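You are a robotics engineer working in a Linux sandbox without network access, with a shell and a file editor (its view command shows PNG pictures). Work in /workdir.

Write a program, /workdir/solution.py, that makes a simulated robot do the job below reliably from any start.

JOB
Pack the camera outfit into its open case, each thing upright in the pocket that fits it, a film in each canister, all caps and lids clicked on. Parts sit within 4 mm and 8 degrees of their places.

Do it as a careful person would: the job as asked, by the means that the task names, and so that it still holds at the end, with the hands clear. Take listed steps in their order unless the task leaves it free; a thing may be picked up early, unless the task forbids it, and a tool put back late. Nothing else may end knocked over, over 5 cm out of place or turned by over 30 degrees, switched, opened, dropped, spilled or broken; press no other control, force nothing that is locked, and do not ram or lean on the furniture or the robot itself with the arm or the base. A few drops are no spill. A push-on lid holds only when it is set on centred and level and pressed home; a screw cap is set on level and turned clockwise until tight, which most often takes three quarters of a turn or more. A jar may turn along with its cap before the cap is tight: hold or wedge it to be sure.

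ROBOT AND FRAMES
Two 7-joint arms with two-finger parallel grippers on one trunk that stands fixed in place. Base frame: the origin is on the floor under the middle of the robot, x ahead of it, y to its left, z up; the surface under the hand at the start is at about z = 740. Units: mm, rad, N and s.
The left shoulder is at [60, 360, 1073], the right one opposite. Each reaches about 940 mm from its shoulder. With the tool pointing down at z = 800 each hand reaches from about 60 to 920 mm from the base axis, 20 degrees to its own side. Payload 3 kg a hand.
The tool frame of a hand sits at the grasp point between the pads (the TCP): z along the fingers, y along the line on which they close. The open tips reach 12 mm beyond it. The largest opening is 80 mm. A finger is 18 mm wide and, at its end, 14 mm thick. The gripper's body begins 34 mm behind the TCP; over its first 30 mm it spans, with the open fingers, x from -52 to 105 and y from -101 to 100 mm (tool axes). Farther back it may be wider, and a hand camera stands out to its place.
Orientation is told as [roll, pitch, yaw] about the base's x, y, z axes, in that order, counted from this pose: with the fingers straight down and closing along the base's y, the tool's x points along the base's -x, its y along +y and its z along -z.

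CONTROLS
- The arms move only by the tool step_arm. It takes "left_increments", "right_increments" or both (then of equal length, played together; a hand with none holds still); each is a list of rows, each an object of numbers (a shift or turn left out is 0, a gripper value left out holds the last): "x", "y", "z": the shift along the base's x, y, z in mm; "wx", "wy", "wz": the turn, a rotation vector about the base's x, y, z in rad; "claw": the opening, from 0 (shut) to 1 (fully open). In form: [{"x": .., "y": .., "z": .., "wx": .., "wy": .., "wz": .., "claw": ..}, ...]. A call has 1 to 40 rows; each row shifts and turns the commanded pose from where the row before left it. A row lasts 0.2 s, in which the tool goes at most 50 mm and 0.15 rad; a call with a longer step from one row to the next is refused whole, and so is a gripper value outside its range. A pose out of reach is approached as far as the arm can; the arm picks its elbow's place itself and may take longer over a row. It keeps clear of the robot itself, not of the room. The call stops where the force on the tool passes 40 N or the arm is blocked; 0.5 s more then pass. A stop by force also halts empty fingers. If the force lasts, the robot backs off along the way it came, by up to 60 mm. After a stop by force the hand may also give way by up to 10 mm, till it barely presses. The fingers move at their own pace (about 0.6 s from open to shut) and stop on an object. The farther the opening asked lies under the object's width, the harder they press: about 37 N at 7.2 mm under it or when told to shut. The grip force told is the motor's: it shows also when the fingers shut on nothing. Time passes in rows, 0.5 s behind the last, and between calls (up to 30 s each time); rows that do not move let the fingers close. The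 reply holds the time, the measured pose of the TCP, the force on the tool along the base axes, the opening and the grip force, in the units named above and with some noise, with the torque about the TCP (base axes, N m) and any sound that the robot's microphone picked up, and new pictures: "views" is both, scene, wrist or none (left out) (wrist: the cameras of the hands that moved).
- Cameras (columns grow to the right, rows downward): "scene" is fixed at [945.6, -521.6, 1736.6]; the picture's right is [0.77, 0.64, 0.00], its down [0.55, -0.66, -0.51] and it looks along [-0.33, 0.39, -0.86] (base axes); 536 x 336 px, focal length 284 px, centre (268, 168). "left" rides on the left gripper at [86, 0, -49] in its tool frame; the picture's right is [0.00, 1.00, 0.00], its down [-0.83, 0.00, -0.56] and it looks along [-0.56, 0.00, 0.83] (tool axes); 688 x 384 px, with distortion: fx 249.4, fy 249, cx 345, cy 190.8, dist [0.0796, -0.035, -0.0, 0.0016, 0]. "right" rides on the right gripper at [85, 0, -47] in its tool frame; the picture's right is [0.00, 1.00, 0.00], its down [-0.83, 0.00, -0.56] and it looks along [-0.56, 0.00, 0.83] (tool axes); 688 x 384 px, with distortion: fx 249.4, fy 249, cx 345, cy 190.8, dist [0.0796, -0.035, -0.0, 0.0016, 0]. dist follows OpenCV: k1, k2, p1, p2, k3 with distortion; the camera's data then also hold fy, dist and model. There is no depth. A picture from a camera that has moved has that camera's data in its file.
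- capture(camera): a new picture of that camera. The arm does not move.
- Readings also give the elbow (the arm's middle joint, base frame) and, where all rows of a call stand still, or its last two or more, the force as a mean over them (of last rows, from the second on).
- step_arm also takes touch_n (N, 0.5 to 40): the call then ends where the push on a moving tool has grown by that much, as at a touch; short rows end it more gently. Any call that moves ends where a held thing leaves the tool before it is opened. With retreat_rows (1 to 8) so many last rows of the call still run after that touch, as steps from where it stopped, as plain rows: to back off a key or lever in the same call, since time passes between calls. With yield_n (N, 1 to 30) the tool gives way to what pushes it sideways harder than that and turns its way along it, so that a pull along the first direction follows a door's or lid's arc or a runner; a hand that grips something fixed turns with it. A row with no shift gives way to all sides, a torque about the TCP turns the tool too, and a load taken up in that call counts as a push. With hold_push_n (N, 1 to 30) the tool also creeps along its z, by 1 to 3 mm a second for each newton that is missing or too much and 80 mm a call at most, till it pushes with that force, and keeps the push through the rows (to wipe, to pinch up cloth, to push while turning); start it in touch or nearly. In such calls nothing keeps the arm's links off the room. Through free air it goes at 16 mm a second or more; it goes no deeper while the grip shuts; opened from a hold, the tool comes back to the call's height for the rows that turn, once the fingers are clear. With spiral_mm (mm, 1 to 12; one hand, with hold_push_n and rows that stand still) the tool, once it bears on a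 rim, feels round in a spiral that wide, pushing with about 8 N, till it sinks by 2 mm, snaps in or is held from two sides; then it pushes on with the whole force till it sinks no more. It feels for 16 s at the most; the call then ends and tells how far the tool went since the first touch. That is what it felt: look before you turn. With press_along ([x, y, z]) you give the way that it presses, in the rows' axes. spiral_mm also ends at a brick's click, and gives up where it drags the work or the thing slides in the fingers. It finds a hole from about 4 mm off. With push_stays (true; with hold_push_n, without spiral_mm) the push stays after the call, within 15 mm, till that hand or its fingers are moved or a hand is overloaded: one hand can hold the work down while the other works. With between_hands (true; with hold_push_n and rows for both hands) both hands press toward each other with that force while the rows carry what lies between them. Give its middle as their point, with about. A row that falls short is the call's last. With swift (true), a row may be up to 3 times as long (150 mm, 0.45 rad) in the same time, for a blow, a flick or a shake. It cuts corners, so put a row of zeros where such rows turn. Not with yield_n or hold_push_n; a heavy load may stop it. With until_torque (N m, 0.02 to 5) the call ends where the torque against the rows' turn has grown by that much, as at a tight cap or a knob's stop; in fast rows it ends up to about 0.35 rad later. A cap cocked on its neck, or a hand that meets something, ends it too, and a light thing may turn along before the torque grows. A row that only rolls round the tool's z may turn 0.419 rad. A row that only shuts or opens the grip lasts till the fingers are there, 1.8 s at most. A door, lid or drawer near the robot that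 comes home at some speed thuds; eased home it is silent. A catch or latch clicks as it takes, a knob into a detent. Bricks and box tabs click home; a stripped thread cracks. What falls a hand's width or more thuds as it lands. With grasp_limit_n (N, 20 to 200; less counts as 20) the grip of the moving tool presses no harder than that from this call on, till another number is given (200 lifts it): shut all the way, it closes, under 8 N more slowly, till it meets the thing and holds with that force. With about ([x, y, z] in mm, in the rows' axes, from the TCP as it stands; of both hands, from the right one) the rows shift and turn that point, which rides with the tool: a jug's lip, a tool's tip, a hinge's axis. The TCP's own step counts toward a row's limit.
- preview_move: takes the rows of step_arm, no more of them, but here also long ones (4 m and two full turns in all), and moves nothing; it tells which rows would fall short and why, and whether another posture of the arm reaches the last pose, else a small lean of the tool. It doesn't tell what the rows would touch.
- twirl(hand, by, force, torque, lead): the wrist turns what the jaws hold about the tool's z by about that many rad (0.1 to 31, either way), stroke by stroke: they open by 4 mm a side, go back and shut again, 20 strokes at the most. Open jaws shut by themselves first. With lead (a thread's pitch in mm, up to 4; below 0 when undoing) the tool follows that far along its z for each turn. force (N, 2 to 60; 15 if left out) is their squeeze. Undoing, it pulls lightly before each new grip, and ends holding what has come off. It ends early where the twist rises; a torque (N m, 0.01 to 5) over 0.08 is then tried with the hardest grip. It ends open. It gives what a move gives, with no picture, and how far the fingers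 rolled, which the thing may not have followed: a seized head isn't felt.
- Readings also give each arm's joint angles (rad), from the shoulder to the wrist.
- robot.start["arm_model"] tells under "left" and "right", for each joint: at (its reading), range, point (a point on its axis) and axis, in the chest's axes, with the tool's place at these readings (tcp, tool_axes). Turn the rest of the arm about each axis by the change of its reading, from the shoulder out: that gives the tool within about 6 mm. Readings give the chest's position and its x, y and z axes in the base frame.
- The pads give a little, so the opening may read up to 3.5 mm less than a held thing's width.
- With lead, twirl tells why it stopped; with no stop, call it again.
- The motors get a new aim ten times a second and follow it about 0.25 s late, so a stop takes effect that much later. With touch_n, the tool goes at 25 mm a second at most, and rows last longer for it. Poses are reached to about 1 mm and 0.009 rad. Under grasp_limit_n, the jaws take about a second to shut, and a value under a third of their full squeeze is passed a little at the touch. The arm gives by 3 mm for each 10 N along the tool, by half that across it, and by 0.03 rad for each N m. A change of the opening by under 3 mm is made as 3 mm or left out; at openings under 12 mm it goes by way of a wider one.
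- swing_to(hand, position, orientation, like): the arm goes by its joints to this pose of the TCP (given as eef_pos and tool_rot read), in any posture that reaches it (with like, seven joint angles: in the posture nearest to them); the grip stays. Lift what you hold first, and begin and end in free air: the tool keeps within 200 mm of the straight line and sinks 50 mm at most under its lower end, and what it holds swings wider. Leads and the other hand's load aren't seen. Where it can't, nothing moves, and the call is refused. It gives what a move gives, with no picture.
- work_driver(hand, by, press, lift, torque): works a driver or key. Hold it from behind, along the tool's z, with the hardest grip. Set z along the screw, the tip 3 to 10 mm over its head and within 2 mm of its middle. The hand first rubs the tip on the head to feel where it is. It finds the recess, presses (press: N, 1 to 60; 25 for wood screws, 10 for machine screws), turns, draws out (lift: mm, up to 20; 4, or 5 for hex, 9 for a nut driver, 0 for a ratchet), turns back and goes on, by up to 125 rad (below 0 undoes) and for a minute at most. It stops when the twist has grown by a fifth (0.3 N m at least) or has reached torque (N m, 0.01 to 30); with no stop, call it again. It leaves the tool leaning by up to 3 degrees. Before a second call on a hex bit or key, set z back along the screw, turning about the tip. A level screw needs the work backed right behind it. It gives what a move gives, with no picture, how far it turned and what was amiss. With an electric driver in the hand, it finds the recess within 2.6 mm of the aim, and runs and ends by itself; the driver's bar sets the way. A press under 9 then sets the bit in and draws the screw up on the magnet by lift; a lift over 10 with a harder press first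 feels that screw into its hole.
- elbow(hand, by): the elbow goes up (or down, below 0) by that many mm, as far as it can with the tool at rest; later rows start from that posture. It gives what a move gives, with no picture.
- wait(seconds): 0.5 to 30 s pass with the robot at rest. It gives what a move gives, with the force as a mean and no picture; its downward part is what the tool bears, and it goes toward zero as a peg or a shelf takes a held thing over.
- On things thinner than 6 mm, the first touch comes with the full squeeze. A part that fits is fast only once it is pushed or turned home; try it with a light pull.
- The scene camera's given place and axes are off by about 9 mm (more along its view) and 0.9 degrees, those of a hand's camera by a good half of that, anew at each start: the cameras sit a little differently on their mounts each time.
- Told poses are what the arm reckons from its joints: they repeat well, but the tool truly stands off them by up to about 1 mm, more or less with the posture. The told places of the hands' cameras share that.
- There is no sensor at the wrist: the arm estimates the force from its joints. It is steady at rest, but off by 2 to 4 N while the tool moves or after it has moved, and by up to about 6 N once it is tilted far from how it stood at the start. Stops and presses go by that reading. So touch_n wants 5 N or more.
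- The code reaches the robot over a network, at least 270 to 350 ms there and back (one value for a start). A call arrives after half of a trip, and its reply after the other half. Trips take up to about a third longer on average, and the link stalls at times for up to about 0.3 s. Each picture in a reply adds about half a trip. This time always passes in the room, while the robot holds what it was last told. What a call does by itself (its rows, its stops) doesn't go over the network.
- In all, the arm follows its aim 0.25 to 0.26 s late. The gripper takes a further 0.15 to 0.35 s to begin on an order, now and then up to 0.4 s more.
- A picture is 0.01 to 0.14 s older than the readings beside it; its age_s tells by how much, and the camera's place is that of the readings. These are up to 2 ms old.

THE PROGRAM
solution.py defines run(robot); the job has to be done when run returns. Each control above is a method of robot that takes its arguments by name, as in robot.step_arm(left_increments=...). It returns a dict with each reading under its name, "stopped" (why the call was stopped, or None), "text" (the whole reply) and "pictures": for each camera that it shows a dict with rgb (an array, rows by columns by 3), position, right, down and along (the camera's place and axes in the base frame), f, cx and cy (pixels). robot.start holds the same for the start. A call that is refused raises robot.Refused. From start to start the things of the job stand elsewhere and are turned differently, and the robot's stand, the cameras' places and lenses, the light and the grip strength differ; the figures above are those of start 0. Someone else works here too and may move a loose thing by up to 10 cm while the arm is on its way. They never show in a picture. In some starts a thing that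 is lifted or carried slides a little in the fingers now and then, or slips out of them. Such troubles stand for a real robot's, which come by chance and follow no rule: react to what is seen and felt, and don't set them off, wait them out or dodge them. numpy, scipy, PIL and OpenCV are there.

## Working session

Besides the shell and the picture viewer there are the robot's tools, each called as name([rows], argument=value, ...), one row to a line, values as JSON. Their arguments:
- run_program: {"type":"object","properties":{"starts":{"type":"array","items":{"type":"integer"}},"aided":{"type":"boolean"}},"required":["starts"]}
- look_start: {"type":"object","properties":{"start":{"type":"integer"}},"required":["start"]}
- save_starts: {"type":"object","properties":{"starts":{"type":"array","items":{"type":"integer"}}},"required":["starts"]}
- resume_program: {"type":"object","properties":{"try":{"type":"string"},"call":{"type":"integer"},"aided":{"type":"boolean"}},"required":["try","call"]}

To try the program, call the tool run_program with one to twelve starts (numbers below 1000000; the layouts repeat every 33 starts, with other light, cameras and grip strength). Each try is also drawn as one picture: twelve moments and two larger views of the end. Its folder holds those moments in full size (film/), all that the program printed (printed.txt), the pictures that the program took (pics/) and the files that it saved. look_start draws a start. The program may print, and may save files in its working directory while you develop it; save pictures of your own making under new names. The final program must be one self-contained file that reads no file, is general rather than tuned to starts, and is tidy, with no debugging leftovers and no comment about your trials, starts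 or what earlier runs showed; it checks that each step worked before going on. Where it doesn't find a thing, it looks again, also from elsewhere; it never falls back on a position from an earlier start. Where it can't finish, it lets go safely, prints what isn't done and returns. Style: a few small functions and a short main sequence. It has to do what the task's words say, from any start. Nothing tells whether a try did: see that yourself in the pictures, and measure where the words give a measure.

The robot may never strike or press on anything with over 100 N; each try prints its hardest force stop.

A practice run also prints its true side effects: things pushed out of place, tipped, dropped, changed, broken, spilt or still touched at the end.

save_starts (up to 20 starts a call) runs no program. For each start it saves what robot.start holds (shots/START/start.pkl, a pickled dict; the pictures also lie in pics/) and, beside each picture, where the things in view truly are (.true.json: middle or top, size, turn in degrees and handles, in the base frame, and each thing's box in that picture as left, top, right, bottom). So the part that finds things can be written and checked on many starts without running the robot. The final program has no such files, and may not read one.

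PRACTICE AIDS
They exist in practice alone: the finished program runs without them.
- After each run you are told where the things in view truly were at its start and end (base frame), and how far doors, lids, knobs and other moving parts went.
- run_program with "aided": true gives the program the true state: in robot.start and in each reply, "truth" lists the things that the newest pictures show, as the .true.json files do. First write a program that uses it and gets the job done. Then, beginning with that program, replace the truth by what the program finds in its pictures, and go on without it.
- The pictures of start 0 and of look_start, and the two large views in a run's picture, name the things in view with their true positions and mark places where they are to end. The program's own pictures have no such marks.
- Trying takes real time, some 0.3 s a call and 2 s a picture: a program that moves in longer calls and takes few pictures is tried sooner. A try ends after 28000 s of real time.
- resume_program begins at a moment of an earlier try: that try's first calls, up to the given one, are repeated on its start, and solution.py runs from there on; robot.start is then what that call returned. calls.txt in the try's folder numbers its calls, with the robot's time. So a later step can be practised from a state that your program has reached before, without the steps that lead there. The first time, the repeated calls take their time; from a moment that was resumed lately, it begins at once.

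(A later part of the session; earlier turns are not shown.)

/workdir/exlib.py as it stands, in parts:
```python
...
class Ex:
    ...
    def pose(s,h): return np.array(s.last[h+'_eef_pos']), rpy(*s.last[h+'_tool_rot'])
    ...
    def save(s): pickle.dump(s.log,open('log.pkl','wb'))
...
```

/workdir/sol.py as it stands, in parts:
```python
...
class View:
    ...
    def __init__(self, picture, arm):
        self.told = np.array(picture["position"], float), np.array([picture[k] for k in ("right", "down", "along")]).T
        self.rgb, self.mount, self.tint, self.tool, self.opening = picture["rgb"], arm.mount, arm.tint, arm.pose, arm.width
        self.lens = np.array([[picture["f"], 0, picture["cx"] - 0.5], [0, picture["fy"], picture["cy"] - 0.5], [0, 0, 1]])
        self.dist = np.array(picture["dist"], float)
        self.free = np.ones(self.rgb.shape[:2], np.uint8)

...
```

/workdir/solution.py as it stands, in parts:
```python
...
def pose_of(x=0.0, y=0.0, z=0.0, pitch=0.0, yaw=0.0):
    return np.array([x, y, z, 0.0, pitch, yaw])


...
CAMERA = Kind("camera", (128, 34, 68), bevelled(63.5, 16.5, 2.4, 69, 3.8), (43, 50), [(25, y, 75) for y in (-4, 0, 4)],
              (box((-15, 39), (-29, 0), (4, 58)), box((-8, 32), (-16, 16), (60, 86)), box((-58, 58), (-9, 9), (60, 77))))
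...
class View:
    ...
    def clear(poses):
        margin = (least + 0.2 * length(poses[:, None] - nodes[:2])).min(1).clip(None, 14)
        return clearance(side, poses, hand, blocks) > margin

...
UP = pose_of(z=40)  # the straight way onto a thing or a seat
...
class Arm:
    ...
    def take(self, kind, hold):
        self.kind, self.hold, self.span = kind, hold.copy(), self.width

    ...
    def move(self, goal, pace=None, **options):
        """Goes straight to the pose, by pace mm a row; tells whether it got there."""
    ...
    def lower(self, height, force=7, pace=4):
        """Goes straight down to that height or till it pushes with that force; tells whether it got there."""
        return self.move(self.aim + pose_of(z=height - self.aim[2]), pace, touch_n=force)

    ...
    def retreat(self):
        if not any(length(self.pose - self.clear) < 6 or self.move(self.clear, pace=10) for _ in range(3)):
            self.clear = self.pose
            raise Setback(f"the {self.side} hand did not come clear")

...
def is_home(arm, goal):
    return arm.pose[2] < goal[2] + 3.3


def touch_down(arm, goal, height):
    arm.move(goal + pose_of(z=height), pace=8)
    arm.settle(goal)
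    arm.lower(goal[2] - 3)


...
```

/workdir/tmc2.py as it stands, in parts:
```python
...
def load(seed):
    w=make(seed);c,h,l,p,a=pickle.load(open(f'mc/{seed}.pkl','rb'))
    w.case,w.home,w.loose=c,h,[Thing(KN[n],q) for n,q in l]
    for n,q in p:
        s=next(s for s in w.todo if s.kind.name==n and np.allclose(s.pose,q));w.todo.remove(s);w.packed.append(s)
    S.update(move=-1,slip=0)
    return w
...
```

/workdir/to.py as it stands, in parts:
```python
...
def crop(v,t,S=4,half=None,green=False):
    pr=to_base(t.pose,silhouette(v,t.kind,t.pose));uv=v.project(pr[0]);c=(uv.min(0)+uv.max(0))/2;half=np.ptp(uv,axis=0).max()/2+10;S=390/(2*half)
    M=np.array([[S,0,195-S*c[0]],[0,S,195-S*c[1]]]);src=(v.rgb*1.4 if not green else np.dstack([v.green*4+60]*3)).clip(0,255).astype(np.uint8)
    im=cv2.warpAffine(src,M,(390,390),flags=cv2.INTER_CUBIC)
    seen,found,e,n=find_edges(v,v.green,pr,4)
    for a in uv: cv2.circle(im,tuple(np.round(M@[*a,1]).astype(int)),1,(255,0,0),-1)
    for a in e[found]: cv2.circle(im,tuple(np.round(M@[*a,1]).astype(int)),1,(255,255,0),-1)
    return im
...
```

run_program(starts=[215,216,217,218,219,220,221,222,223,224])

```text
start 215: the program ran to its end; ended at 1327 s after 703 calls; force stops 0; side effects: none; picture: runs/034_start215/film.png
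truly, at the start (base frame, mm): film camera middle [712.0, 260.0, 783.0], turned -137.0 degrees; light meter middle [547.0, 362.0, 776.0], turned 45.0 degrees; flash unit middle [412.0, 282.0, 781.0], turned -16.0 degrees; short lens middle [934.0, 170.0, 762.0], turned 13.0 degrees; medium lens middle [816.0, 389.0, 770.0], turned -130.0 degrees; long lens middle [698.0, 409.0, 784.0], turned -59.0 degrees; film canister middle [686.0, -299.0, 766.0], turned -56.0 degrees; film roll middle [756.0, -267.0, 763.0], turned -54.0 degrees; film canister middle [788.0, -514.0, 766.0], turned -33.0 degrees; film roll middle [728.0, -362.0, 763.0], turned 84.0 degrees; film canister middle [648.0, -380.0, 766.0], turned -11.0 degrees; film roll middle [506.0, -373.0, 763.0], turned 67.0 degrees; small lens cap middle [719.0, -467.0, 746.0], turned -118.0 degrees; medium lens cap middle [416.0, -236.0, 746.0], turned -44.0 degrees; large lens cap middle [467.0, -143.0, 746.0], turned 28.0 degrees; canister lid middle [881.0, -292.0, 745.0], turned 5.0 degrees
truly, at the end (base frame, mm): film camera middle [699.0, 74.0, 795.0], turned -90.0 degrees; light meter middle [608.0, 126.0, 788.0], turned -90.0 degrees; flash unit middle [607.0, 65.0, 793.0], turned 90.0 degrees; short lens middle [606.0, -150.0, 774.0], turned 83.0 degrees; medium lens middle [699.0, -140.0, 782.0], turned -154.0 degrees; long lens middle [699.0, -52.0, 796.0], turned -81.0 degrees; film canister middle [607.0, -96.0, 778.0], turned 44.0 degrees; film canister middle [608.0, -46.0, 778.0], turned 11.0 degrees; film canister middle [606.0, 3.0, 778.0], turned 18.0 degrees; small lens cap middle [606.0, -150.0, 794.0], turned -82.0 degrees; medium lens cap middle [699.0, -140.0, 810.0], turned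 -57.0 degrees; large lens cap middle [699.0, -52.0, 838.0], turned 28.0 degrees; canister lid middle [606.0, 3.0, 804.0], turned 16.0 degrees; canister lid middle [607.0, -96.0, 804.0], turned 97.0 degrees; canister lid middle [608.0, -46.0, 804.0], turned -165.0 degrees
setback: the canister is not where it was
setback: the canister slipped
setback: the short lens slipped
setback: the left hand did not get to [ 860.   30. 1025.]
setback: the flash unit slid in the fingers
all packed

start 216: the program ran to its end; ended at 915 s after 475 calls; force stops 0; side effects: none; picture: runs/034_start216/film.png
truly, at the start (base frame, mm): film camera middle [662.0, 369.0, 783.0], turned 89.0 degrees; light meter middle [703.0, 506.0, 776.0], turned -48.0 degrees; flash unit middle [896.0, 466.0, 781.0], turned -94.0 degrees; short lens middle [425.0, 184.0, 762.0], turned -134.0 degrees; medium lens middle [514.0, 456.0, 770.0], turned -42.0 degrees; long lens middle [433.0, 295.0, 784.0], turned -103.0 degrees; film canister middle [732.0, -189.0, 766.0], turned 40.0 degrees; film roll middle [491.0, 163.0, 763.0], turned -153.0 degrees; film canister middle [897.0, -350.0, 766.0], turned -27.0 degrees; film roll middle [476.0, -24.0, 763.0], turned -96.0 degrees; film canister middle [541.0, -317.0, 766.0], turned -126.0 degrees; film roll middle [623.0, -385.0, 763.0], turned 36.0 degrees; small lens cap middle [374.0, -281.0, 746.0], turned 88.0 degrees; medium lens cap middle [520.0, -135.0, 746.0], turned -177.0 degrees; large lens cap middle [621.0, -286.0, 746.0], turned 57.0 degrees; canister lid middle [663.0, -189.0, 745.0], turned -2.0 degrees
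truly, at the end (base frame, mm): film camera middle [701.0, 173.0, 795.0], turned -90.0 degrees; light meter middle [608.0, 225.0, 788.0], turned -90.0 degrees; flash unit middle [609.0, 165.0, 793.0], turned 90.0 degrees; short lens middle [608.0, -52.0, 774.0], turned -133.0 degrees; medium lens middle [700.0, -39.0, 782.0], turned -75.0 degrees; long lens middle [701.0, 49.0, 796.0], turned -115.0 degrees; film canister middle [609.0, 4.0, 778.0], turned -100.0 degrees; small lens cap middle [608.0, -52.0, 794.0], turned 111.0 degrees; medium lens cap middle [700.0, -39.0, 810.0], turned 162.0 degrees; large lens cap middle [701.0, 49.0, 838.0], turned 68.0 degrees; canister lid middle [609.0, 102.0, 804.0], turned -102.0 degrees; canister lid middle [608.0, 53.0, 804.0], turned 17.0 degrees; canister lid middle [609.0, 4.0, 804.0], turned 13.0 degrees
setback: the camera did not go home
all packed

start 217: the program ran to its end; ended at 995 s after 535 calls; force stops 0; side effects: none; picture: runs/034_start217/film.png
truly, at the start (base frame, mm): film camera middle [514.0, 626.0, 783.0], turned 61.0 degrees; light meter middle [509.0, 372.0, 776.0], turned 63.0 degrees; flash unit middle [730.0, 513.0, 781.0], turned -79.0 degrees; short lens middle [404.0, 272.0, 762.0], turned 40.0 degrees; medium lens middle [590.0, 381.0, 770.0], turned -99.0 degrees; long lens middle [882.0, 372.0, 784.0], turned -18.0 degrees; film canister middle [855.0, -228.0, 766.0], turned -132.0 degrees; film roll middle [763.0, -204.0, 763.0], turned 145.0 degrees; film canister middle [818.0, -327.0, 766.0], turned 169.0 degrees; film roll middle [662.0, -144.0, 763.0], turned -24.0 degrees; film canister middle [398.0, -164.0, 766.0], turned -109.0 degrees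; film roll middle [592.0, -406.0, 763.0], turned -123.0 degrees; small lens cap middle [588.0, -207.0, 746.0], turned -5.0 degrees; medium lens cap middle [437.0, 174.0, 746.0], turned -11.0 degrees; large lens cap middle [407.0, -51.0, 746.0], turned 13.0 degrees; canister lid middle [756.0, -103.0, 745.0], turned 125.0 degrees
truly, at the end (base frame, mm): film camera middle [699.0, 222.0, 795.0], turned -90.0 degrees; light meter middle [607.0, 274.0, 788.0], turned 90.0 degrees; flash unit middle [607.0, 214.0, 793.0], turned -90.0 degrees; short lens middle [606.0, -1.0, 774.0], turned 29.0 degrees; medium lens middle [699.0, 9.0, 782.0], turned -122.0 degrees; long lens middle [698.0, 98.0, 796.0], turned 126.0 degrees; film canister middle [606.0, 153.0, 778.0], turned -177.0 degrees; film canister middle [606.0, 51.0, 778.0], turned -156.0 degrees; film canister middle [607.0, 103.0, 778.0], turned -94.0 degrees; small lens cap middle [606.0, -1.0, 794.0], turned 7.0 degrees; medium lens cap middle [699.0, 9.0, 810.0], turned 1.0 degrees; large lens cap middle [698.0, 98.0, 838.0], turned -13.0 degrees; canister lid middle [606.0, 153.0, 804.0], turned 124.0 degrees; canister lid middle [607.0, 103.0, 804.0], turned -45.0 degrees; canister lid middle [606.0, 51.0, 804.0], turned 172.0 degrees
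all packed

start 218: the program ran to its end; ended at 1264 s after 635 calls; force stops 0; side effects: none; picture: runs/034_start218/film.png
truly, at the start (base frame, mm): film camera middle [626.0, 385.0, 783.0], turned 37.0 degrees; light meter middle [630.0, 548.0, 776.0], turned 134.0 degrees; flash unit middle [737.0, 425.0, 781.0], turned 87.0 degrees; short lens middle [483.0, 485.0, 762.0], turned -4.0 degrees; medium lens middle [479.0, 341.0, 770.0], turned -35.0 degrees; long lens middle [831.0, 515.0, 784.0], turned -127.0 degrees; film canister middle [895.0, -46.0, 766.0], turned 106.0 degrees; film roll middle [610.0, -428.0, 763.0], turned 80.0 degrees; film canister middle [819.0, -291.0, 766.0], turned 174.0 degrees; film roll middle [619.0, -208.0, 763.0], turned -50.0 degrees; film canister middle [668.0, -355.0, 766.0], turned -146.0 degrees; film roll middle [470.0, -116.0, 763.0], turned 95.0 degrees; small lens cap middle [879.0, -158.0, 746.0], turned 42.0 degrees; medium lens cap middle [697.0, -498.0, 746.0], turned -159.0 degrees; large lens cap middle [725.0, -257.0, 746.0], turned 108.0 degrees; canister lid middle [538.0, -499.0, 745.0], turned 36.0 degrees
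truly, at the end (base frame, mm): film camera middle [699.0, 124.0, 795.0], turned -90.0 degrees; light meter middle [606.0, 175.0, 788.0], turned 90.0 degrees; flash unit middle [608.0, 116.0, 793.0], turned 90.0 degrees; short lens middle [609.0, -101.0, 774.0], turned -3.0 degrees; medium lens middle [699.0, -90.0, 782.0], turned 178.0 degrees; long lens middle [700.0, -1.0, 796.0], turned -149.0 degrees; film canister middle [607.0, 4.0, 778.0], turned -166.0 degrees; film canister middle [608.0, -46.0, 778.0], turned -119.0 degrees; small lens cap middle [609.0, -101.0, 794.0], turned -105.0 degrees; medium lens cap middle [699.0, -90.0, 810.0], turned -134.0 degrees; large lens cap middle [700.0, -1.0, 838.0], turned 121.0 degrees; canister lid middle [608.0, -46.0, 804.0], turned 82.0 degrees; canister lid middle [607.0, 4.0, 804.0], turned 160.0 degrees; canister lid middle [608.0, 54.0, 804.0], turned -10.0 degrees
setback: the medium lens slipped
setback: the medium lens did not go home
all packed

start 219: the program ran to its end; ended at 3491 s after 1749 calls; force stops 0; side effects: none; picture: runs/034_start219/film.png
truly, at the start (base frame, mm): film camera middle [560.0, 224.0, 783.0], turned 175.0 degrees; light meter middle [874.0, 99.0, 776.0], turned 14.0 degrees; flash unit middle [483.0, 68.0, 781.0], turned -97.0 degrees; short lens middle [757.0, 290.0, 762.0], turned -33.0 degrees; medium lens middle [646.0, 379.0, 770.0], turned 177.0 degrees; long lens middle [790.0, 129.0, 784.0], turned 135.0 degrees; film canister middle [627.0, -648.0, 766.0], turned -103.0 degrees; film roll middle [584.0, -325.0, 763.0], turned -93.0 degrees; film canister middle [517.0, -383.0, 766.0], turned 160.0 degrees; film roll middle [585.0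, -552.0, 763.0], turned -4.0 degrees; film canister middle [671.0, -425.0, 766.0], turned 111.0 degrees; film roll middle [572.0, -417.0, 763.0], turned 56.0 degrees; small lens cap middle [841.0, -325.0, 746.0], turned 55.0 degrees; medium lens cap middle [883.0, -413.0, 746.0], turned 135.0 degrees; large lens cap middle [405.0, -246.0, 746.0], turned 40.0 degrees; canister lid middle [657.0, -537.0, 745.0], turned -25.0 degrees
truly, at the end (base frame, mm): film camera middle [698.0, -27.0, 795.0], turned -90.0 degrees; light meter middle [605.0, 25.0, 788.0], turned -90.0 degrees; flash unit middle [606.0, -35.0, 793.0], turned -90.0 degrees; short lens middle [703.0, -146.0, 774.0], turned 26.0 degrees; medium lens middle [697.0, -240.0, 782.0], turned 18.0 degrees; long lens middle [684.0, -371.0, 784.0], turned 69.0 degrees; film canister middle [604.0, -196.0, 778.0], turned -55.0 degrees; film canister middle [605.0, -97.0, 778.0], turned -166.0 degrees; film canister middle [604.0, -146.0, 778.0], turned 133.0 degrees; small lens cap middle [781.0, -395.0, 746.0], turned -168.0 degrees; medium lens cap middle [697.0, -240.0, 810.0], turned 136.0 degrees; large lens cap middle [405.0, -246.0, 746.0], turned 40.0 degrees; canister lid middle [604.0, -146.0, 804.0], turned 21.0 degrees; canister lid middle [605.0, -97.0, 804.0], turned 38.0 degrees; canister lid middle [604.0, -196.0, 804.0], turned 122.0 degrees
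setback: the canister slipped
setback: the canister slipped
setback: the short lens slipped
setback: the medium lens did not go home
setback: the long lens did not go home
setback: the long lens did not go home
setback: the long lens did not go home
setback: the long lens did not go home
setback: the long lens slid in the fingers
setback: the long lens did not go home
setback: the long lens did not go home
setback: the long lens did not go home
setback: the long lens did not go home
setback: the right hand did not get to [ 698. -150.  882.]
setback: the long lens did not go home
setback: the right hand did not get to [ 700. -152.  883.]
setback: the long lens did not go home
setback: the right hand did not get to [ 697. -148.  883.]
setback: the long lens did not go home
not packed: short lens, small lens cap, long lens, large lens cap

start 220: the program ran to its end; ended at 1208 s after 620 calls; force stops 0; side effects: none; picture: runs/034_start220/film.png
truly, at the start (base frame, mm): film camera middle [658.0, 333.0, 783.0], turned -97.0 degrees; light meter middle [654.0, 222.0, 776.0], turned -148.0 degrees; flash unit middle [721.0, 323.0, 781.0], turned 2.0 degrees; short lens middle [532.0, 339.0, 762.0], turned -97.0 degrees; medium lens middle [822.0, 188.0, 770.0], turned -32.0 degrees; long lens middle [479.0, 221.0, 784.0], turned -21.0 degrees; film canister middle [712.0, -505.0, 766.0], turned 88.0 degrees; film roll middle [730.0, -236.0, 763.0], turned -103.0 degrees; film canister middle [904.0, -214.0, 766.0], turned 55.0 degrees; film roll middle [553.0, -233.0, 763.0], turned 113.0 degrees; film canister middle [472.0, -355.0, 766.0], turned 28.0 degrees; film roll middle [777.0, -297.0, 763.0], turned 43.0 degrees; small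 lens cap middle [348.0, -462.0, 746.0], turned 112.0 degrees; medium lens cap middle [593.0, -471.0, 746.0], turned 124.0 degrees; large lens cap middle [792.0, -551.0, 746.0], turned 26.0 degrees; canister lid middle [444.0, -102.0, 745.0], turned 97.0 degrees
truly, at the end (base frame, mm): film camera middle [699.0, 72.0, 795.0], turned -90.0 degrees; light meter middle [607.0, 125.0, 788.0], turned -90.0 degrees; flash unit middle [606.0, 64.0, 793.0], turned 90.0 degrees; short lens middle [605.0, -153.0, 774.0], turned -167.0 degrees; medium lens middle [698.0, -141.0, 782.0], turned 180.0 degrees; long lens middle [699.0, -51.0, 796.0], turned -22.0 degrees; film canister middle [605.0, -97.0, 778.0], turned 129.0 degrees; film canister middle [605.0, -48.0, 778.0], turned -15.0 degrees; film canister middle [607.0, 3.0, 778.0], turned 53.0 degrees; small lens cap middle [605.0, -153.0, 794.0], turned 158.0 degrees; medium lens cap middle [698.0, -141.0, 810.0], turned 147.0 degrees; large lens cap middle [699.0, -51.0, 838.0], turned 57.0 degrees; canister lid middle [607.0, 3.0, 804.0], turned 97.0 degrees; canister lid middle [605.0, -48.0, 804.0], turned 102.0 degrees; canister lid middle [605.0, -97.0, 804.0], turned -24.0 degrees
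all packed

start 221: the program ran to its end; ended at 1021 s after 538 calls; force stops 0; side effects: none; picture: runs/034_start221/film.png
truly, at the start (base frame, mm): film camera middle [608.0, 442.0, 783.0], turned -139.0 degrees; light meter middle [771.0, 362.0, 776.0], turned -20.0 degrees; flash unit middle [612.0, 639.0, 781.0], turned 172.0 degrees; short lens middle [452.0, 219.0, 762.0], turned 159.0 degrees; medium lens middle [479.0, 447.0, 770.0], turned 114.0 degrees; long lens middle [770.0, 593.0, 784.0], turned -49.0 degrees; film canister middle [823.0, -58.0, 766.0], turned 128.0 degrees; film roll middle [463.0, -189.0, 763.0], turned 171.0 degrees; film canister middle [791.0, -166.0, 766.0], turned -50.0 degrees; film roll middle [712.0, -375.0, 763.0], turned -124.0 degrees; film canister middle [405.0, -310.0, 766.0], turned -12.0 degrees; film roll middle [717.0, -146.0, 763.0], turned 18.0 degrees; small lens cap middle [515.0, -275.0, 746.0], turned -150.0 degrees; medium lens cap middle [676.0, -289.0, 746.0], turned -74.0 degrees; large lens cap middle [466.0, -45.0, 746.0], turned 133.0 degrees; canister lid middle [861.0, -133.0, 745.0], turned -136.0 degrees
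truly, at the end (base frame, mm): film camera middle [702.0, 223.0, 795.0], turned -90.0 degrees; light meter middle [610.0, 276.0, 788.0], turned -90.0 degrees; flash unit middle [610.0, 215.0, 793.0], turned 90.0 degrees; short lens middle [609.0, -2.0, 774.0], turned 151.0 degrees; medium lens middle [701.0, 9.0, 782.0], turned 80.0 degrees; long lens middle [702.0, 98.0, 796.0], turned -82.0 degrees; film canister middle [610.0, 54.0, 778.0], turned 149.0 degrees; small lens cap middle [609.0, -2.0, 794.0], turned -126.0 degrees; medium lens cap middle [701.0, 9.0, 810.0], turned -74.0 degrees; large lens cap middle [702.0, 98.0, 838.0], turned 116.0 degrees; canister lid middle [610.0, 154.0, 804.0], turned -114.0 degrees; canister lid middle [610.0, 54.0, 804.0], turned 52.0 degrees; canister lid middle [608.0, 103.0, 804.0], turned 53.0 degrees
all packed

start 222: the program ran to its end; ended at 1059 s after 555 calls; force stops 0; side effects: none; picture: runs/034_start222/film.png
truly, at the start (base frame, mm): film camera middle [614.0, 243.0, 783.0], turned -8.0 degrees; light meter middle [627.0, 435.0, 776.0], turned 15.0 degrees; flash unit middle [787.0, 376.0, 781.0], turned 129.0 degrees; short lens middle [385.0, 187.0, 762.0], turned -33.0 degrees; medium lens middle [705.0, 405.0, 770.0], turned 174.0 degrees; long lens middle [610.0, 348.0, 784.0], turned 120.0 degrees; film canister middle [951.0, -397.0, 766.0], turned 170.0 degrees; film roll middle [559.0, -430.0, 763.0], turned 128.0 degrees; film canister middle [634.0, -397.0, 766.0], turned -160.0 degrees; film roll middle [888.0, -189.0, 763.0], turned 170.0 degrees; film canister middle [536.0, -343.0, 766.0], turned 20.0 degrees; film roll middle [447.0, -456.0, 763.0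], turned -29.0 degrees; small lens cap middle [784.0, -324.0, 746.0], turned -164.0 degrees; medium lens cap middle [618.0, -312.0, 746.0], turned -78.0 degrees; large lens cap middle [461.0, -359.0, 746.0], turned -103.0 degrees; canister lid middle [445.0, -147.0, 745.0], turned 166.0 degrees
truly, at the end (base frame, mm): film camera middle [697.0, 73.0, 795.0], turned -89.0 degrees; light meter middle [605.0, 125.0, 788.0], turned -90.0 degrees; flash unit middle [606.0, 64.0, 793.0], turned 91.0 degrees; short lens middle [605.0, -152.0, 774.0], turned -21.0 degrees; medium lens middle [697.0, -141.0, 782.0], turned 128.0 degrees; long lens middle [697.0, -51.0, 796.0], turned 107.0 degrees; film canister middle [607.0, -98.0, 778.0], turned -118.0 degrees; film canister middle [607.0, -47.0, 778.0], turned 46.0 degrees; small lens cap middle [605.0, -152.0, 794.0], turned -140.0 degrees; medium lens cap middle [697.0, -141.0, 810.0], turned -77.0 degrees; large lens cap middle [697.0, -51.0, 838.0], turned -91.0 degrees; canister lid middle [607.0, 3.0, 804.0], turned 165.0 degrees; canister lid middle [607.0, -98.0, 804.0], turned -85.0 degrees; canister lid middle [607.0, -47.0, 804.0], turned 162.0 degrees
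all packed

start 223: the program ran to its end; ended at 1889 s after 968 calls; force stops 0; side effects: none; picture: runs/034_start223/film.png
truly, at the start (base frame, mm): film camera middle [373.0, 162.0, 783.0], turned -42.0 degrees; light meter middle [745.0, 217.0, 776.0], turned 122.0 degrees; flash unit middle [804.0, 283.0, 781.0], turned -176.0 degrees; short lens middle [441.0, 32.0, 762.0], turned -56.0 degrees; medium lens middle [807.0, 504.0, 770.0], turned 147.0 degrees; long lens middle [619.0, 353.0, 784.0], turned 16.0 degrees; film canister middle [790.0, -232.0, 766.0], turned 160.0 degrees; film roll middle [893.0, -239.0, 763.0], turned -71.0 degrees; film canister middle [739.0, -380.0, 766.0], turned -44.0 degrees; film roll middle [683.0, -259.0, 763.0], turned 3.0 degrees; film canister middle [398.0, -416.0, 766.0], turned 72.0 degrees; film roll middle [553.0, -255.0, 763.0], turned -21.0 degrees; small lens cap middle [936.0, -327.0, 746.0], turned -105.0 degrees; medium lens cap middle [455.0, -285.0, 746.0], turned -135.0 degrees; large lens cap middle [576.0, -392.0, 746.0], turned 142.0 degrees; canister lid middle [612.0, -254.0, 745.0], turned 117.0 degrees
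truly, at the end (base frame, mm): film camera middle [646.0, -10.0, 823.0], turned -86.0 degrees; light meter middle [608.0, 126.0, 788.0], turned 90.0 degrees; flash unit middle [608.0, 66.0, 793.0], turned -90.0 degrees; short lens middle [608.0, -151.0, 774.0], turned -45.0 degrees; medium lens middle [700.0, -138.0, 782.0], turned 90.0 degrees; long lens middle [701.0, -49.0, 796.0], turned 5.0 degrees; film canister middle [606.0, 3.0, 780.0], turned 169.0 degrees; film canister middle [608.0, -97.0, 778.0], turned -7.0 degrees; film canister middle [607.0, -48.0, 779.0], turned 103.0 degrees; small lens cap middle [608.0, -151.0, 794.0], turned 26.0 degrees; medium lens cap middle [700.0, -138.0, 810.0], turned -135.0 degrees; large lens cap middle [701.0, -49.0, 838.0], turned 165.0 degrees; canister lid middle [603.0, 2.0, 806.0], turned 104.0 degrees; canister lid middle [606.0, -48.0, 805.0], turned 23.0 degrees; canister lid middle [608.0, -97.0, 804.0], turned -60.0 degrees
setback: the camera did not go home
setback: the camera slipped
setback: found no camera
setback: found no camera
setback: found no camera
setback: found no camera
setback: found no camera
setback: found no camera
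setback: found no camera
setback: found no camera
not packed: camera

start 224: the program ran to its end; ended at 1075 s after 567 calls; force stops 0; side effects: none; picture: runs/034_start224/film.png
truly, at the start (base frame, mm): film camera middle [641.0, 346.0, 783.0], turned -175.0 degrees; light meter middle [589.0, 538.0, 776.0], turned -89.0 degrees; flash unit middle [886.0, 276.0, 781.0], turned 73.0 degrees; short lens middle [609.0, 419.0, 762.0], turned 78.0 degrees; medium lens middle [526.0, 323.0, 770.0], turned 86.0 degrees; long lens middle [404.0, 79.0, 784.0], turned -165.0 degrees; film canister middle [836.0, -165.0, 766.0], turned 138.0 degrees; film roll middle [422.0, -307.0, 763.0], turned 102.0 degrees; film canister middle [859.0, -253.0, 766.0], turned 161.0 degrees; film roll middle [571.0, -222.0, 763.0], turned 166.0 degrees; film canister middle [694.0, -210.0, 766.0], turned -121.0 degrees; film roll middle [758.0, -208.0, 763.0], turned -79.0 degrees; small lens cap middle [868.0, -329.0, 746.0], turned -155.0 degrees; medium lens cap middle [455.0, -176.0, 746.0], turned -75.0 degrees; large lens cap middle [586.0, -435.0, 746.0], turned 33.0 degrees; canister lid middle [463.0, -58.0, 745.0], turned 59.0 degrees
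truly, at the end (base frame, mm): film camera middle [700.0, 174.0, 795.0], turned -91.0 degrees; light meter middle [609.0, 227.0, 788.0], turned -91.0 degrees; flash unit middle [608.0, 166.0, 793.0], turned -90.0 degrees; short lens middle [607.0, -50.0, 774.0], turned 71.0 degrees; medium lens middle [698.0, -40.0, 782.0], turned 52.0 degrees; long lens middle [699.0, 49.0, 796.0], turned -153.0 degrees; film canister middle [606.0, 4.0, 778.0], turned -96.0 degrees; small lens cap middle [607.0, -50.0, 794.0], turned -128.0 degrees; medium lens cap middle [698.0, -40.0, 810.0], turned -98.0 degrees; large lens cap middle [699.0, 49.0, 838.0], turned 56.0 degrees; canister lid middle [606.0, 4.0, 804.0], turned 70.0 degrees; canister lid middle [607.0, 104.0, 804.0], turned 151.0 degrees; canister lid middle [608.0, 53.0, 804.0], turned 139.0 degrees
setback: the long lens is not where it was
all packed
```

```bash
cd /workdir && cat > pv.py <<'E'
# pv.py RUN A B : list pictures with camera places
import sys,json,glob,os
r,a,b=sys.argv[1],int(sys.argv[2]),int(sys.argv[3])
fs=sorted(glob.glob(f'runs/{r}/pics/*.json'),key=lambda f:int(os.path.basename(f).split('_')[0]))
print(' '.join('%s%s%s'%(os.path.basename(f).split('_')[0],os.path.basename(f).split('_')[1][0],str([round(x) for x in json.load(open(f))['position']]).replace(' ','')) for f in fs if a<=int(os.path.basename(f).split('_')[0])<=b))
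E
python3 pv.py 034_start223 520 640; echo; python3 pv.py 034_start219 640 800
```

```text
520r[596,-112,980] 522r[640,-113,936] 535l[442,102,886] 541l[442,99,886] 544l[658,-18,940] 546l[702,-21,898] 557l[395,149,1090] 559l[395,449,1090] 562l[623,480,1097] 564l[623,229,1097] 566l[751,547,1097] 568l[943,507,1114] 570l[943,213,1114] 572l[901,16,1114] 574l[628,354,1096] 578r[397,-151,1090] 580r[397,-448,1090] 582r[623,-480,1097] 584r[623,-230,1097] 586r[752,-547,1098] 588r[942,-505,1114] 591r[942,-212,1114] 593r[900,-15,1114] 595r[628,-352,1097] 600l[797,369,895] 605l[797,367,895] 608l[522,66,952] 610l[522,66,906] 619l[395,149,1090] 621l[395,447,1091] 623l[622,480,1098] 625l[622,230,1097] 627l[751,548,1098] 629l[943,506,1114] 631l[943,213,1115] 633l[901,16,1115] 635l[628,354,1098] 639r[398,-149,1090]

643r[607,-404,878] 646r[396,-150,1091] 648r[396,-449,1090] 650r[622,-481,1098] 652r[622,-231,1097] 654r[752,-546,1098] 656r[942,-505,1114] 658r[941,-211,1114] 660r[898,-14,1114] 662r[626,-352,1097] 667l[396,149,1089] 669l[395,448,1090] 671l[621,479,1097] 673l[622,230,1097] 675l[752,545,1096] 678l[944,504,1114] 680l[944,210,1114] 682l[901,13,1114] 684l[628,351,1097] 688r[606,-406,877] 693r[606,-405,876] 697r[637,-179,932] 699r[638,-179,888] 707r[396,-151,1089] 709r[396,-449,1090] 711r[623,-479,1096] 713r[623,-232,1097] 715r[753,-546,1097] 717r[942,-506,1113] 719r[942,-212,1113] 721r[899,-14,1113] 723r[626,-351,1097] 727l[396,148,1088] 730l[396,448,1089] 732l[624,478,1096] 734l[623,228,1096] 736l[753,546,1095] 739l[944,502,1113] 742l[942,214,1114] 744l[901,17,1114] 746l[628,354,1097] 750r[805,-465,818] 755r[805,-466,817] 759r[621,-294,926] 761r[621,-294,881] 770r[395,-150,1091] 772r[395,-450,1090] 774r[622,-480,1097] 776r[623,-229,1098] 779r[752,-546,1098] 781r[941,-504,1114] 783r[941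,-212,1114] 786r[899,-13,1113] 788r[626,-351,1097] 792l[397,150,1089] 795l[396,448,1090] 797l[624,476,1097] 799l[623,230,1097]
```

```bash
cd /workdir && cat src/b_vision.py; sed -n 200,260p src/a_shapes.py
```

```text
# ---------------------------------------------------------------- pictures


def fingers(opening):
    """Both fingers in the frame of the hand's pose, whose z points back to the wrist and whose -x to the camera."""
    steps = [(9, 0, 14, -12, 7), (10, 5, 20, 7, 17), (11, 11, 27, 17, 36)]
    return [box((-x, x), (side * (opening / 2 + near), side * (opening / 2 + far)), (low, high))
            for side in (-1, 1) for x, near, far, low, high in steps]


class View:
    """A picture of an arm's camera. The arm's mount corrects the camera's told place, and its tint the colour cast."""

    def __init__(self, picture, arm):
        self.told = np.array(picture["position"], float), np.array([picture[k] for k in ("right", "down", "along")]).T
        self.rgb, self.mount, self.tint, self.tool, self.opening = picture["rgb"], arm.mount, arm.tint, arm.pose, arm.width
        self.lens = np.array([[picture["f"], 0, picture["cx"] - 0.5], [0, picture["fy"], picture["cy"] - 0.5], [0, 0, 1]])
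        self.dist = np.array(picture["dist"], float)
        self.free = np.ones(self.rgb.shape[:2], np.uint8)

    def plane(self, red=0.0, green=0.0, blue=0.0):
        return cv2.GaussianBlur(self.rgb @ np.float32(self.tint * [red, green, blue]), (0, 0), 0.7)

    @cached_property
    def blue(self):
        return self.plane(blue=1)

    @cached_property
    def greenness(self):
        return self.plane(green=1) - np.maximum(self.plane(red=1), self.plane(blue=1))

    @cached_property
    def solid(self):
        """0 on the green mat, 1 on all else."""
        return np.clip(1.6 - 16 * self.greenness / (self.plane(green=1) + 15), 0, 1)

    def frame(self):
        origin, axes = self.told
        return origin + axes @ self.mount[:3], axes @ Rotation.from_rotvec(self.mount[3:] / 100).as_matrix()

    def flat(self, points):
        """Undistorted picture coordinates; what is far out of view is kept from folding back into it."""
        origin, axes = self.frame()
        local = (points - origin) @ axes
        return local[..., :2] / np.maximum(local[..., 2:], np.linalg.norm(local[..., :2], axis=-1, keepdims=True) / 1.7)

    def project(self, points):
        x, y = np.moveaxis(self.flat(points), -1, 0)
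        k1, k2, p1, p2, k3 = self.dist
        r2 = x * x + y * y
        gain = 1 + r2 * (k1 + r2 * (k2 + r2 * k3)) + 2 * p1 * y + 2 * p2 * x
        return np.stack([x * gain + p2 * r2, y * gain + p1 * r2], -1) * self.lens.diagonal()[:2] + self.lens[:2, 2]

    def colour(self, points):
        return np.median([sample(self.rgb[..., k], self.project(points)) for k in range(3)], axis=1)

    def mask(self, blocks):
        """Marks the pixels in which neither these blocks nor the fingers show."""
        origin, axes = self.frame()
        height, width = self.free.shape
        pixels = np.mgrid[:width:2, :height:2].T.reshape(-1, 1, 2) + 0.5
        rays = np.c_[cv2.undistortPoints(pixels, self.lens, self.dist)[:, 0], np.ones(len(pixels))] @ axes.T
        hit = np.zeros(len(rays), bool)
        for b in blocks + placed(fingers(self.opening), self.tool):
            start, way = (origin - b.centre) @ b.axes, rays @ b.axes + 1e-9
            middle, span = -start / way, (b.half + 2) / np.abs(way)
            hit |= (middle - span).max(1).clip(0) < (middle + span).min(1)
        self.free = np.uint8(~hit).reshape(height // 2, -1).repeat(2, 0).repeat(2, 1)
        self.free[:4] = self.free[-4:] = self.free[:, :4] = self.free[:, -4:] = 0
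        return self


def sample(image, pixels, order=1):
    return ndimage.map_coordinates(image, [pixels[..., 1], pixels[..., 0]], np.float32, order, prefilter=False)


def along(loop, spacing):
    """Probes round a closed line: pairs of a point and one a little farther on."""
    steps = np.roll(loop, -1, 0) - loop
    ends = np.cumsum(np.linalg.norm(steps, axis=1))
    marks = np.arange(spacing / 2, ends[-1], spacing)
    side = np.searchsorted(ends, marks)
    ways = unit(steps[side])
    points = loop[side] + steps[side] - ways * (ends[side] - marks)[:, None]
    return np.stack([points, points + ways / 2])


def across(view, probes):
    """The probes' pixels and the outward normals there."""
    pixels, ahead = view.project(probes)
    return pixels, unit(ahead - pixels)[..., ::-1] * [-1, 1]


def silhouette(view, kind, pose, spacing=3.0):
    """Probes, in the thing's own frame, on its outline as this view sees it, except where something juts out of it."""
    def flat(points):
        return np.float32(view.flat(to_base(pose, points)))
    points = np.vstack([corners(b) for b in kind.look])
    probes = along(points[cv2.convexHull(flat(points), clockwise=True, returnPoints=False)[:, 0]], spacing)
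    for hull in (cv2.convexHull(flat(corners(extra))) for extra in kind.extras):
        probes = probes[:, [cv2.pointPolygonTest(hull, point, False) < 0 for point in flat(probes[0])]]
    return probes


def find_edges(view, image, probes, radius):
    """Where the image rises most steeply across each probe: which were found, their pixels and their normals."""
    pixels, normals = across(view, probes)
    steps = np.arange(-radius - 0.5, radius + 0.6, 0.25)
    line = pixels[:, None] + normals[:, None] * steps[:, None]
    slope = ndimage.gaussian_filter1d(sample(image, line), 2, order=1) * 4
    peak = slope[:, 1:-1].argmax(1) + 1
    before, best, after = (slope[np.arange(len(peak)), peak + k] for k in (-1, 0, 1))
    shift = steps[peak] + (before - after) / np.minimum(before - 2 * best + after, -1e-6) / 8
    seen = sample(view.free, line).min(1) > 0.99
    found = seen & (best > 1.0) & (best >= np.maximum(before, after))
    return seen, found, pixels + normals * np.where(found, shift, 0)[:, None], normals


def refine(misses, values, scale, tolerance):
    """One Gauss-Newton step that makes the misses small and gives little weight to those far beyond the tolerance."""
    gaps, change = misses(values), np.zeros(len(values))
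    slopes = np.transpose([misses(values + step) - gaps for step in np.diag(scale / 1000)]) * 1000
    for _ in range(10):
        weights = 1 / np.hypot(1, (gaps + slopes @ change) / tolerance)
        change = np.linalg.lstsq(slopes * weights[:, None], -gaps * weights, rcond=None)[0]
    return values + change * scale


def fit_edges(pose, free, outlines, radii, mounts=(), doubt=30.0, within=1.0):
    """Moves the free parts of a pose, and any mounts, till the outlines lie on the pictures' edges.

    outlines(pose) yields (view, image, probes). Returns the pose, how many probes agree within so many pixels, and how many show.
    """
    pose, n = pose.copy(), len(free)
    first = np.r_[pose[free], np.zeros(6 * len(mounts))]
    scale = np.r_[np.array([1, 1, 0.1, 0.02, 0.02, 0.02])[free] * doubt, np.tile([10, 10, 10, 1, 1, 1], len(mounts))]

    def misses(values):
        pose[free] = values[:n]
        for mount, part in zip(mounts, values[n:].reshape(-1, 6)):
            mount[:] = part
        gaps = [((view.project(to_base(pose, points)) - edges) * normals).sum(1) for view, points, edges, normals in matches]
        return np.concatenate(gaps + [(values - first) / scale])

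    values = np.r_[pose[free], np.ravel(mounts)]
    for radius in radii:
        matches, visible = [], 0
        for view, image, probes in outlines(pose):
            seen, found, edges, normals = find_edges(view, image, to_base(pose, probes), radius)
            matches.append((view, probes[0, found], edges[found], normals[found]))
            visible += seen.sum()
        values = refine(misses, values, scale, radius / 5)
        gaps = misses(values)[:-len(values)]
    return pose, (np.abs(gaps) < within).sum(), visible


# ---------------------------------------------------------------- finding the case


def spot_case(views, pockets):
    """The rough pose of the case: where the pattern of its pockets shows best in a picture laid flat."""
    template = np.ones((89, 165), np.float32)
    for pocket in pockets:
        cv2.fillPoly(template, [np.int32((pocket_rim(*pocket)[:, 1::-1] + [164, 88]) / 2 + 0.5)], 0)
    grid = np.moveaxis(np.mgrid[350:1000:2, -560:560:2, :1], 0, -1)[:, :, 0] + [0, 0, TABLE + FOAM]
    found = []
    for view, yaw in itertools.product(views, np.arange(-0.2, 0.21, 0.05)):
        turned = cv2.warpAffine(template, cv2.getRotationMatrix2D((82, 44), np.degrees(yaw), 1), (165, 89), borderValue=1)
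        scores = cv2.matchTemplate(sample(view.blue, view.project(grid)), turned, cv2.TM_CCOEFF_NORMED)
        _, score, _, (column, row) = cv2.minMaxLoc(scores)
        found.append((score, pose_of(*grid[row + 44, column + 82, :2], TABLE, yaw=yaw)))
    return max(found, key=lambda f: f[0])


def foam_tint(view, case):
    """The gains of red, green and blue that make the foam between the pockets grey."""
    colour = view.colour(to_base(case, np.linspace([0, -140, FOAM], [0, 140, FOAM], 60))) + 1
    return colour[1] / colour


def pocket_outlines(views, pockets):
    """For fit_edges: the mouths of these pockets, without the part of a round one that hides its chamfer."""
    def outlines(pose):
        for view, pocket in itertools.product(views, pockets):
            probes = along(pocket_rim(*pocket), 4.0)
            point, ahead = to_base(pose, probes)
            sight = view.frame()[0] - point
            steep = (sight * np.cross(unit(ahead - point), [0, 0, 1])).sum(1) < 0.7 * sight[:, 2]
            yield view, view.blue, probes[:, steep | (not is_round(pocket[0]))]
    return outlines


    rim = CAMERA_POCKET if kind is CAMERA else [(-a, -b), (a, -b), (a, b), (-a, b)]
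    return to_base(pose_of(x, y, FOAM, yaw=yaw), circle(a, -CHAMFER) if is_round(kind) else np.c_[rim, np.zeros(len(rim))])


@dataclass(eq=False)
class Thing:
    kind: Kind
    pose: np.ndarray  # of the middle of its foot

    @property
    def sort(self):
        return self.kind.upright or self.kind

    def blocks(self):
        return placed(parts(self.kind), self.pose)


def blocks_of(things):
    return [block for thing in things for block in thing.blocks()]


def in_pocket(things, place):
    return [thing for thing in things if np.array_equal(thing.pose[:2], place[:2])]


def seats():
    """Where each thing ends, in the frame of the case and in the order of packing. A film is let go inside its canister."""
    for kind, x, y, yaw in POCKETS:
        stack = [(kind, 0)]
        if kind is CANISTER:
            stack += [(FILM, 24), (LID, 47)]
        if kind in LENSES:
            stack += [(CAPS[LENSES.index(kind)], kind.size[2] - 8)]
        yield from (Thing(part, pose_of(x, y, FLOOR + z, yaw=yaw)) for part, z in stack)
```

```bash
cd /workdir && cat > mv.py <<'E'
# mv.py OUT cols W RUN:pic[:x0,y0,x1,y1] ...
import sys,glob
from PIL import Image,ImageDraw
out,cols,W=sys.argv[1],int(sys.argv[2]),int(sys.argv[3]);H=W*384//688;fs=sys.argv[4:]
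im=Image.new('RGB',(cols*W,-(-len(fs)//cols)*H))
for i,f in enumerate(fs):
    r,n,*c=f.split(':');p=Image.open(glob.glob(f'runs/{r.replace("_","_start")}/pics/{n}_*.png')[0]).convert('RGB')
    if c: p=p.crop(tuple(map(int,c[0].split(','))))
    p=p.resize((W,H),Image.LANCZOS);ImageDraw.Draw(p).text((4,4),f,fill=(255,255,0));im.paste(p,(i%cols*W,i//cols*H))
im.save(f'view/{out}.png')
E
python3 mv.py d1 3 516 034_223:541 034_223:546 034_223:564:170,60,400,188 034_219:697 034_219:699 034_219:713:260,70,490,198
```

```text
(no output)
```

View /workdir/view/d1.png

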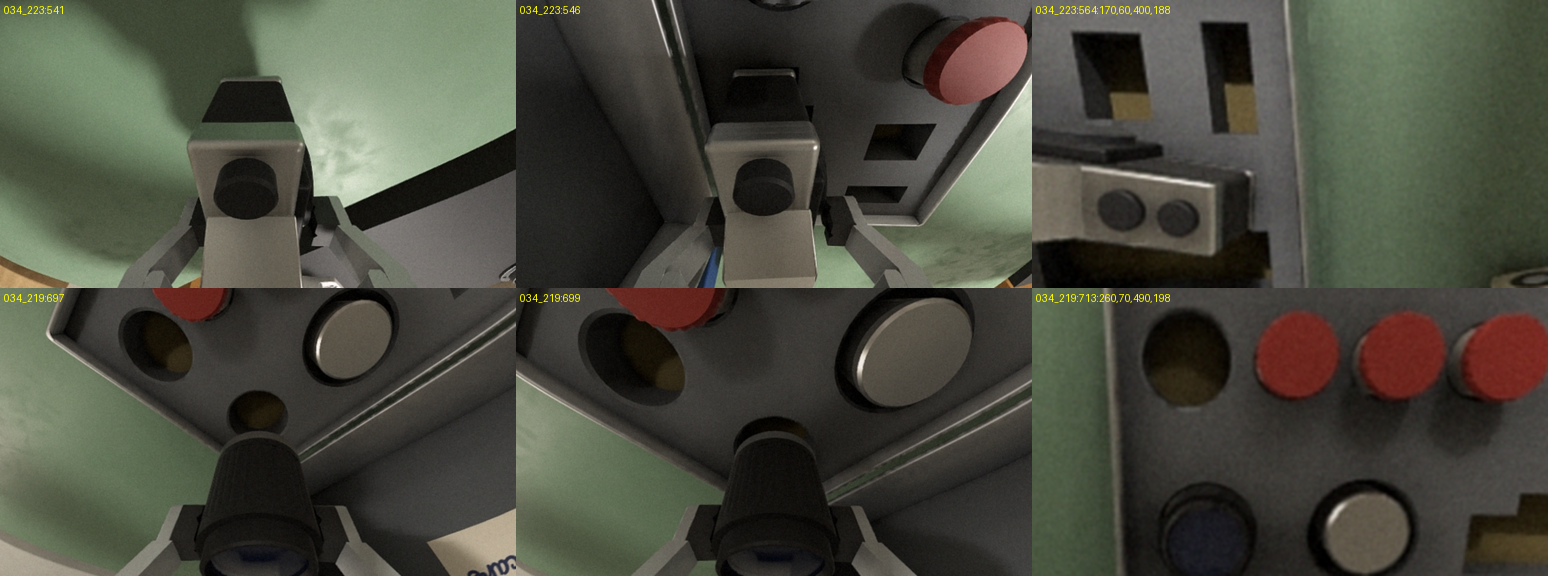

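```bash
cd /workdir && python3 - <<'E'
import glob,os
r='034_start223'
ps=sorted(int(os.path.basename(f).split('_')[0]) for f in glob.glob(f'runs/{r}/pics/*.png'))[3:]
L=open(f'runs/{r}/calls.txt').read().strip().split('\n')
caps=[i for i,l in enumerate(L) if 'capture' in l]
i=caps[ps.index(546)]
print(len(ps),len(caps));print('\n'.join(L[i:i+13]))
E
```

```text
301 301
495 957.0 s capture
496 958.7 s step_arm
497 960.4 s step_arm
498 964.8 s step_arm
499 968.0 s step_arm
500 969.3 s step_arm
501 971.8 s step_arm
502 972.9 s step_arm
503 974.0 s step_arm
504 975.6 s elbow
505 978.9 s step_arm
506 979.2 s capture
507 981.7 s step_arm
```

```bash
cd /workdir && cat > dev_z.py <<'E'


def run(robot):
    np.set_printoptions(suppress=True, linewidth=200)
    arm = Arm(robot, "left")
    def truth():
        d = robot.capture(camera="left")
        c = {x["name"]: x for x in d["truth"]}["film camera"]
        print(arm.pose.round(3), arm.width, arm.reply["left_wrist_force"], arm.reply["stopped"], c["centre"], c["tilt"], c["foot_top_z"])
    truth()
    for _ in range(4):
        arm.move(arm.aim + pose_of(-10, 0, 2)); truth()
E
cat good_v8.py dev_z.py > solution.py
```

```text
(no output)
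```

resume_program(try="034_start223", call=500, aided=true)

```text
start 223: the program ran to its end; ended at 978 s after 9 calls; force stops 0; side effects: outfit camera is still touched; picture: runs/035_start223/film.png
truly, at the start (base frame, mm): film camera middle [373.0, 162.0, 783.0], turned -42.0 degrees; light meter middle [745.0, 217.0, 776.0], turned 122.0 degrees; flash unit middle [804.0, 283.0, 781.0], turned -176.0 degrees; short lens middle [441.0, 32.0, 762.0], turned -56.0 degrees; medium lens middle [807.0, 504.0, 770.0], turned 147.0 degrees; long lens middle [619.0, 353.0, 784.0], turned 16.0 degrees; film canister middle [790.0, -232.0, 766.0], turned 160.0 degrees; film roll middle [893.0, -239.0, 763.0], turned -71.0 degrees; film canister middle [739.0, -380.0, 766.0], turned -44.0 degrees; film roll middle [683.0, -259.0, 763.0], turned 3.0 degrees; film canister middle [398.0, -416.0, 766.0], turned 72.0 degrees; film roll middle [553.0, -255.0, 763.0], turned -21.0 degrees; small lens cap middle [936.0, -327.0, 746.0], turned -105.0 degrees; medium lens cap middle [455.0, -285.0, 746.0], turned -135.0 degrees; large lens cap middle [576.0, -392.0, 746.0], turned 142.0 degrees; canister lid middle [612.0, -254.0, 745.0], turned 117.0 degrees
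truly, at the end (base frame, mm): film camera middle [665.0, 74.0, 825.0], turned -89.0 degrees; light meter middle [731.0, 299.0, 776.0], turned -170.0 degrees; short lens middle [602.0, -155.0, 774.0], turned -40.0 degrees; medium lens middle [693.0, -135.0, 782.0], turned 94.0 degrees; long lens middle [687.0, -46.0, 796.0], turned 9.0 degrees; film canister middle [591.0, -1.0, 778.0], turned 179.0 degrees; film canister middle [599.0, -101.0, 778.0], turned -3.0 degrees; film canister middle [595.0, -50.0, 778.0], turned 111.0 degrees; small lens cap middle [602.0, -155.0, 794.0], turned 30.0 degrees; medium lens cap middle [693.0, -135.0, 810.0], turned -130.0 degrees; large lens cap middle [687.0, -46.0, 838.0], turned 169.0 degrees; canister lid middle [591.0, -1.0, 804.0], turned 114.0 degrees; canister lid middle [595.0, -50.0, 804.0], turned 31.0 degrees; canister lid middle [599.0, -101.0, 804.0], turned -56.0 degrees; camera case middle [623.0, -16.0, 765.0], turned -86.0 degrees; camera case lid middle [804.0, -2.0, 882.0], turned to 100.0 degrees (shut 0.0, open 100.0)
truly, parts that move: camera case lid turns from 0 (shut) to 100 (open) degrees: 100 at the start, 100 to 100 on the way, 100 at the end
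[699.3    65.8   844.4     0.     -0.009   1.569] 45.8 [-1.4, 1.8, -6.4] None [700.0, 72.0, 824.0] 13 [767.0, 881.0]
[691.5    66.8   847.7    -0.018  -0.008   1.564] 45.8 [7.7, 2.2, -6.1] None [693.0, 73.0, 825.0] 16 [766.0, 885.0]
[684.6    67.3   850.7    -0.016  -0.004   1.572] 41.8 [15.1, 0.5, -5.9] None [686.0, 73.0, 824.0] 20 [763.0, 885.0]
[673.     69.1   851.3    -0.012  -0.007   1.585] 41.8 [8.7, 5.1, -4.0] None [674.0, 74.0, 824.0] 20 [763.0, 885.0]
[664.7    68.6   854.6    -0.026  -0.002   1.585] 38.9 [12.0, 3.4, -3.5] None [665.0, 74.0, 825.0] 19 [764.0, 885.0]
```

```bash
cd /workdir && cat > dev_z.py <<'E'


def peck_in(arm, goal):
    for x, y in ((0, 0), (-1, 0.6), (1, -0.6), (0.6, 1.3), (-0.6, -1.3)):
        touch_down(arm, goal + pose_of(x, y), 37)
        LOG.append("%s" % (arm.pose - GOAL)[:3].round(1).tolist())
        if is_home(arm, goal):
            return True
        arm.retreat()
        arm.move(arm.clear - pose_of(8))
        arm.lower(goal[2], force=14)
        z = arm.pose[2] - GOAL[2]
        arm.retreat()
        c = truth(arm)
        LOG.append("L%.1f t%d y%.1f" % (z, c["tilt"], c["centre"][1] - arm.pose[1]))
    return False


def truth(arm):
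    return {x["name"]: x for x in arm.robot.capture(camera="left")["truth"]}["film camera"]


LOG = []
GOAL = pose_of(700.6, 165.0, 807.3, 0, np.pi / 2)
def run(robot):
    np.set_printoptions(suppress=True, linewidth=200)
    arm = Arm(robot, "left"); arm.take(CAMERA, pose_of(8, -6, 55, 0, np.pi))
    for off in [(0, -1.8, 0), (0, 1.8, 0), (1.8, 0, 0), (-1.8, 0, 0), (1.4, 1.4, 0), (-1.4, 1.4, 0), (1.4, -1.4, 0), (-1.4, -1.4, 0), (0.5, 0, 0.015)]:
        g = GOAL + pose_of(off[0], off[1], yaw=off[2]); LOG.clear(); arm.clear = g + UP
        ok = peck_in(arm, g); c = truth(arm)
        print(off, ok, c["centre"], c["tilt"], *LOG)
        arm.move(arm.pose + pose_of(z=GOAL[2] + 40 - arm.pose[2]), pace=8)
E
cat good_v8.py dev_z.py > solution.py
```

```text
(no output)
```

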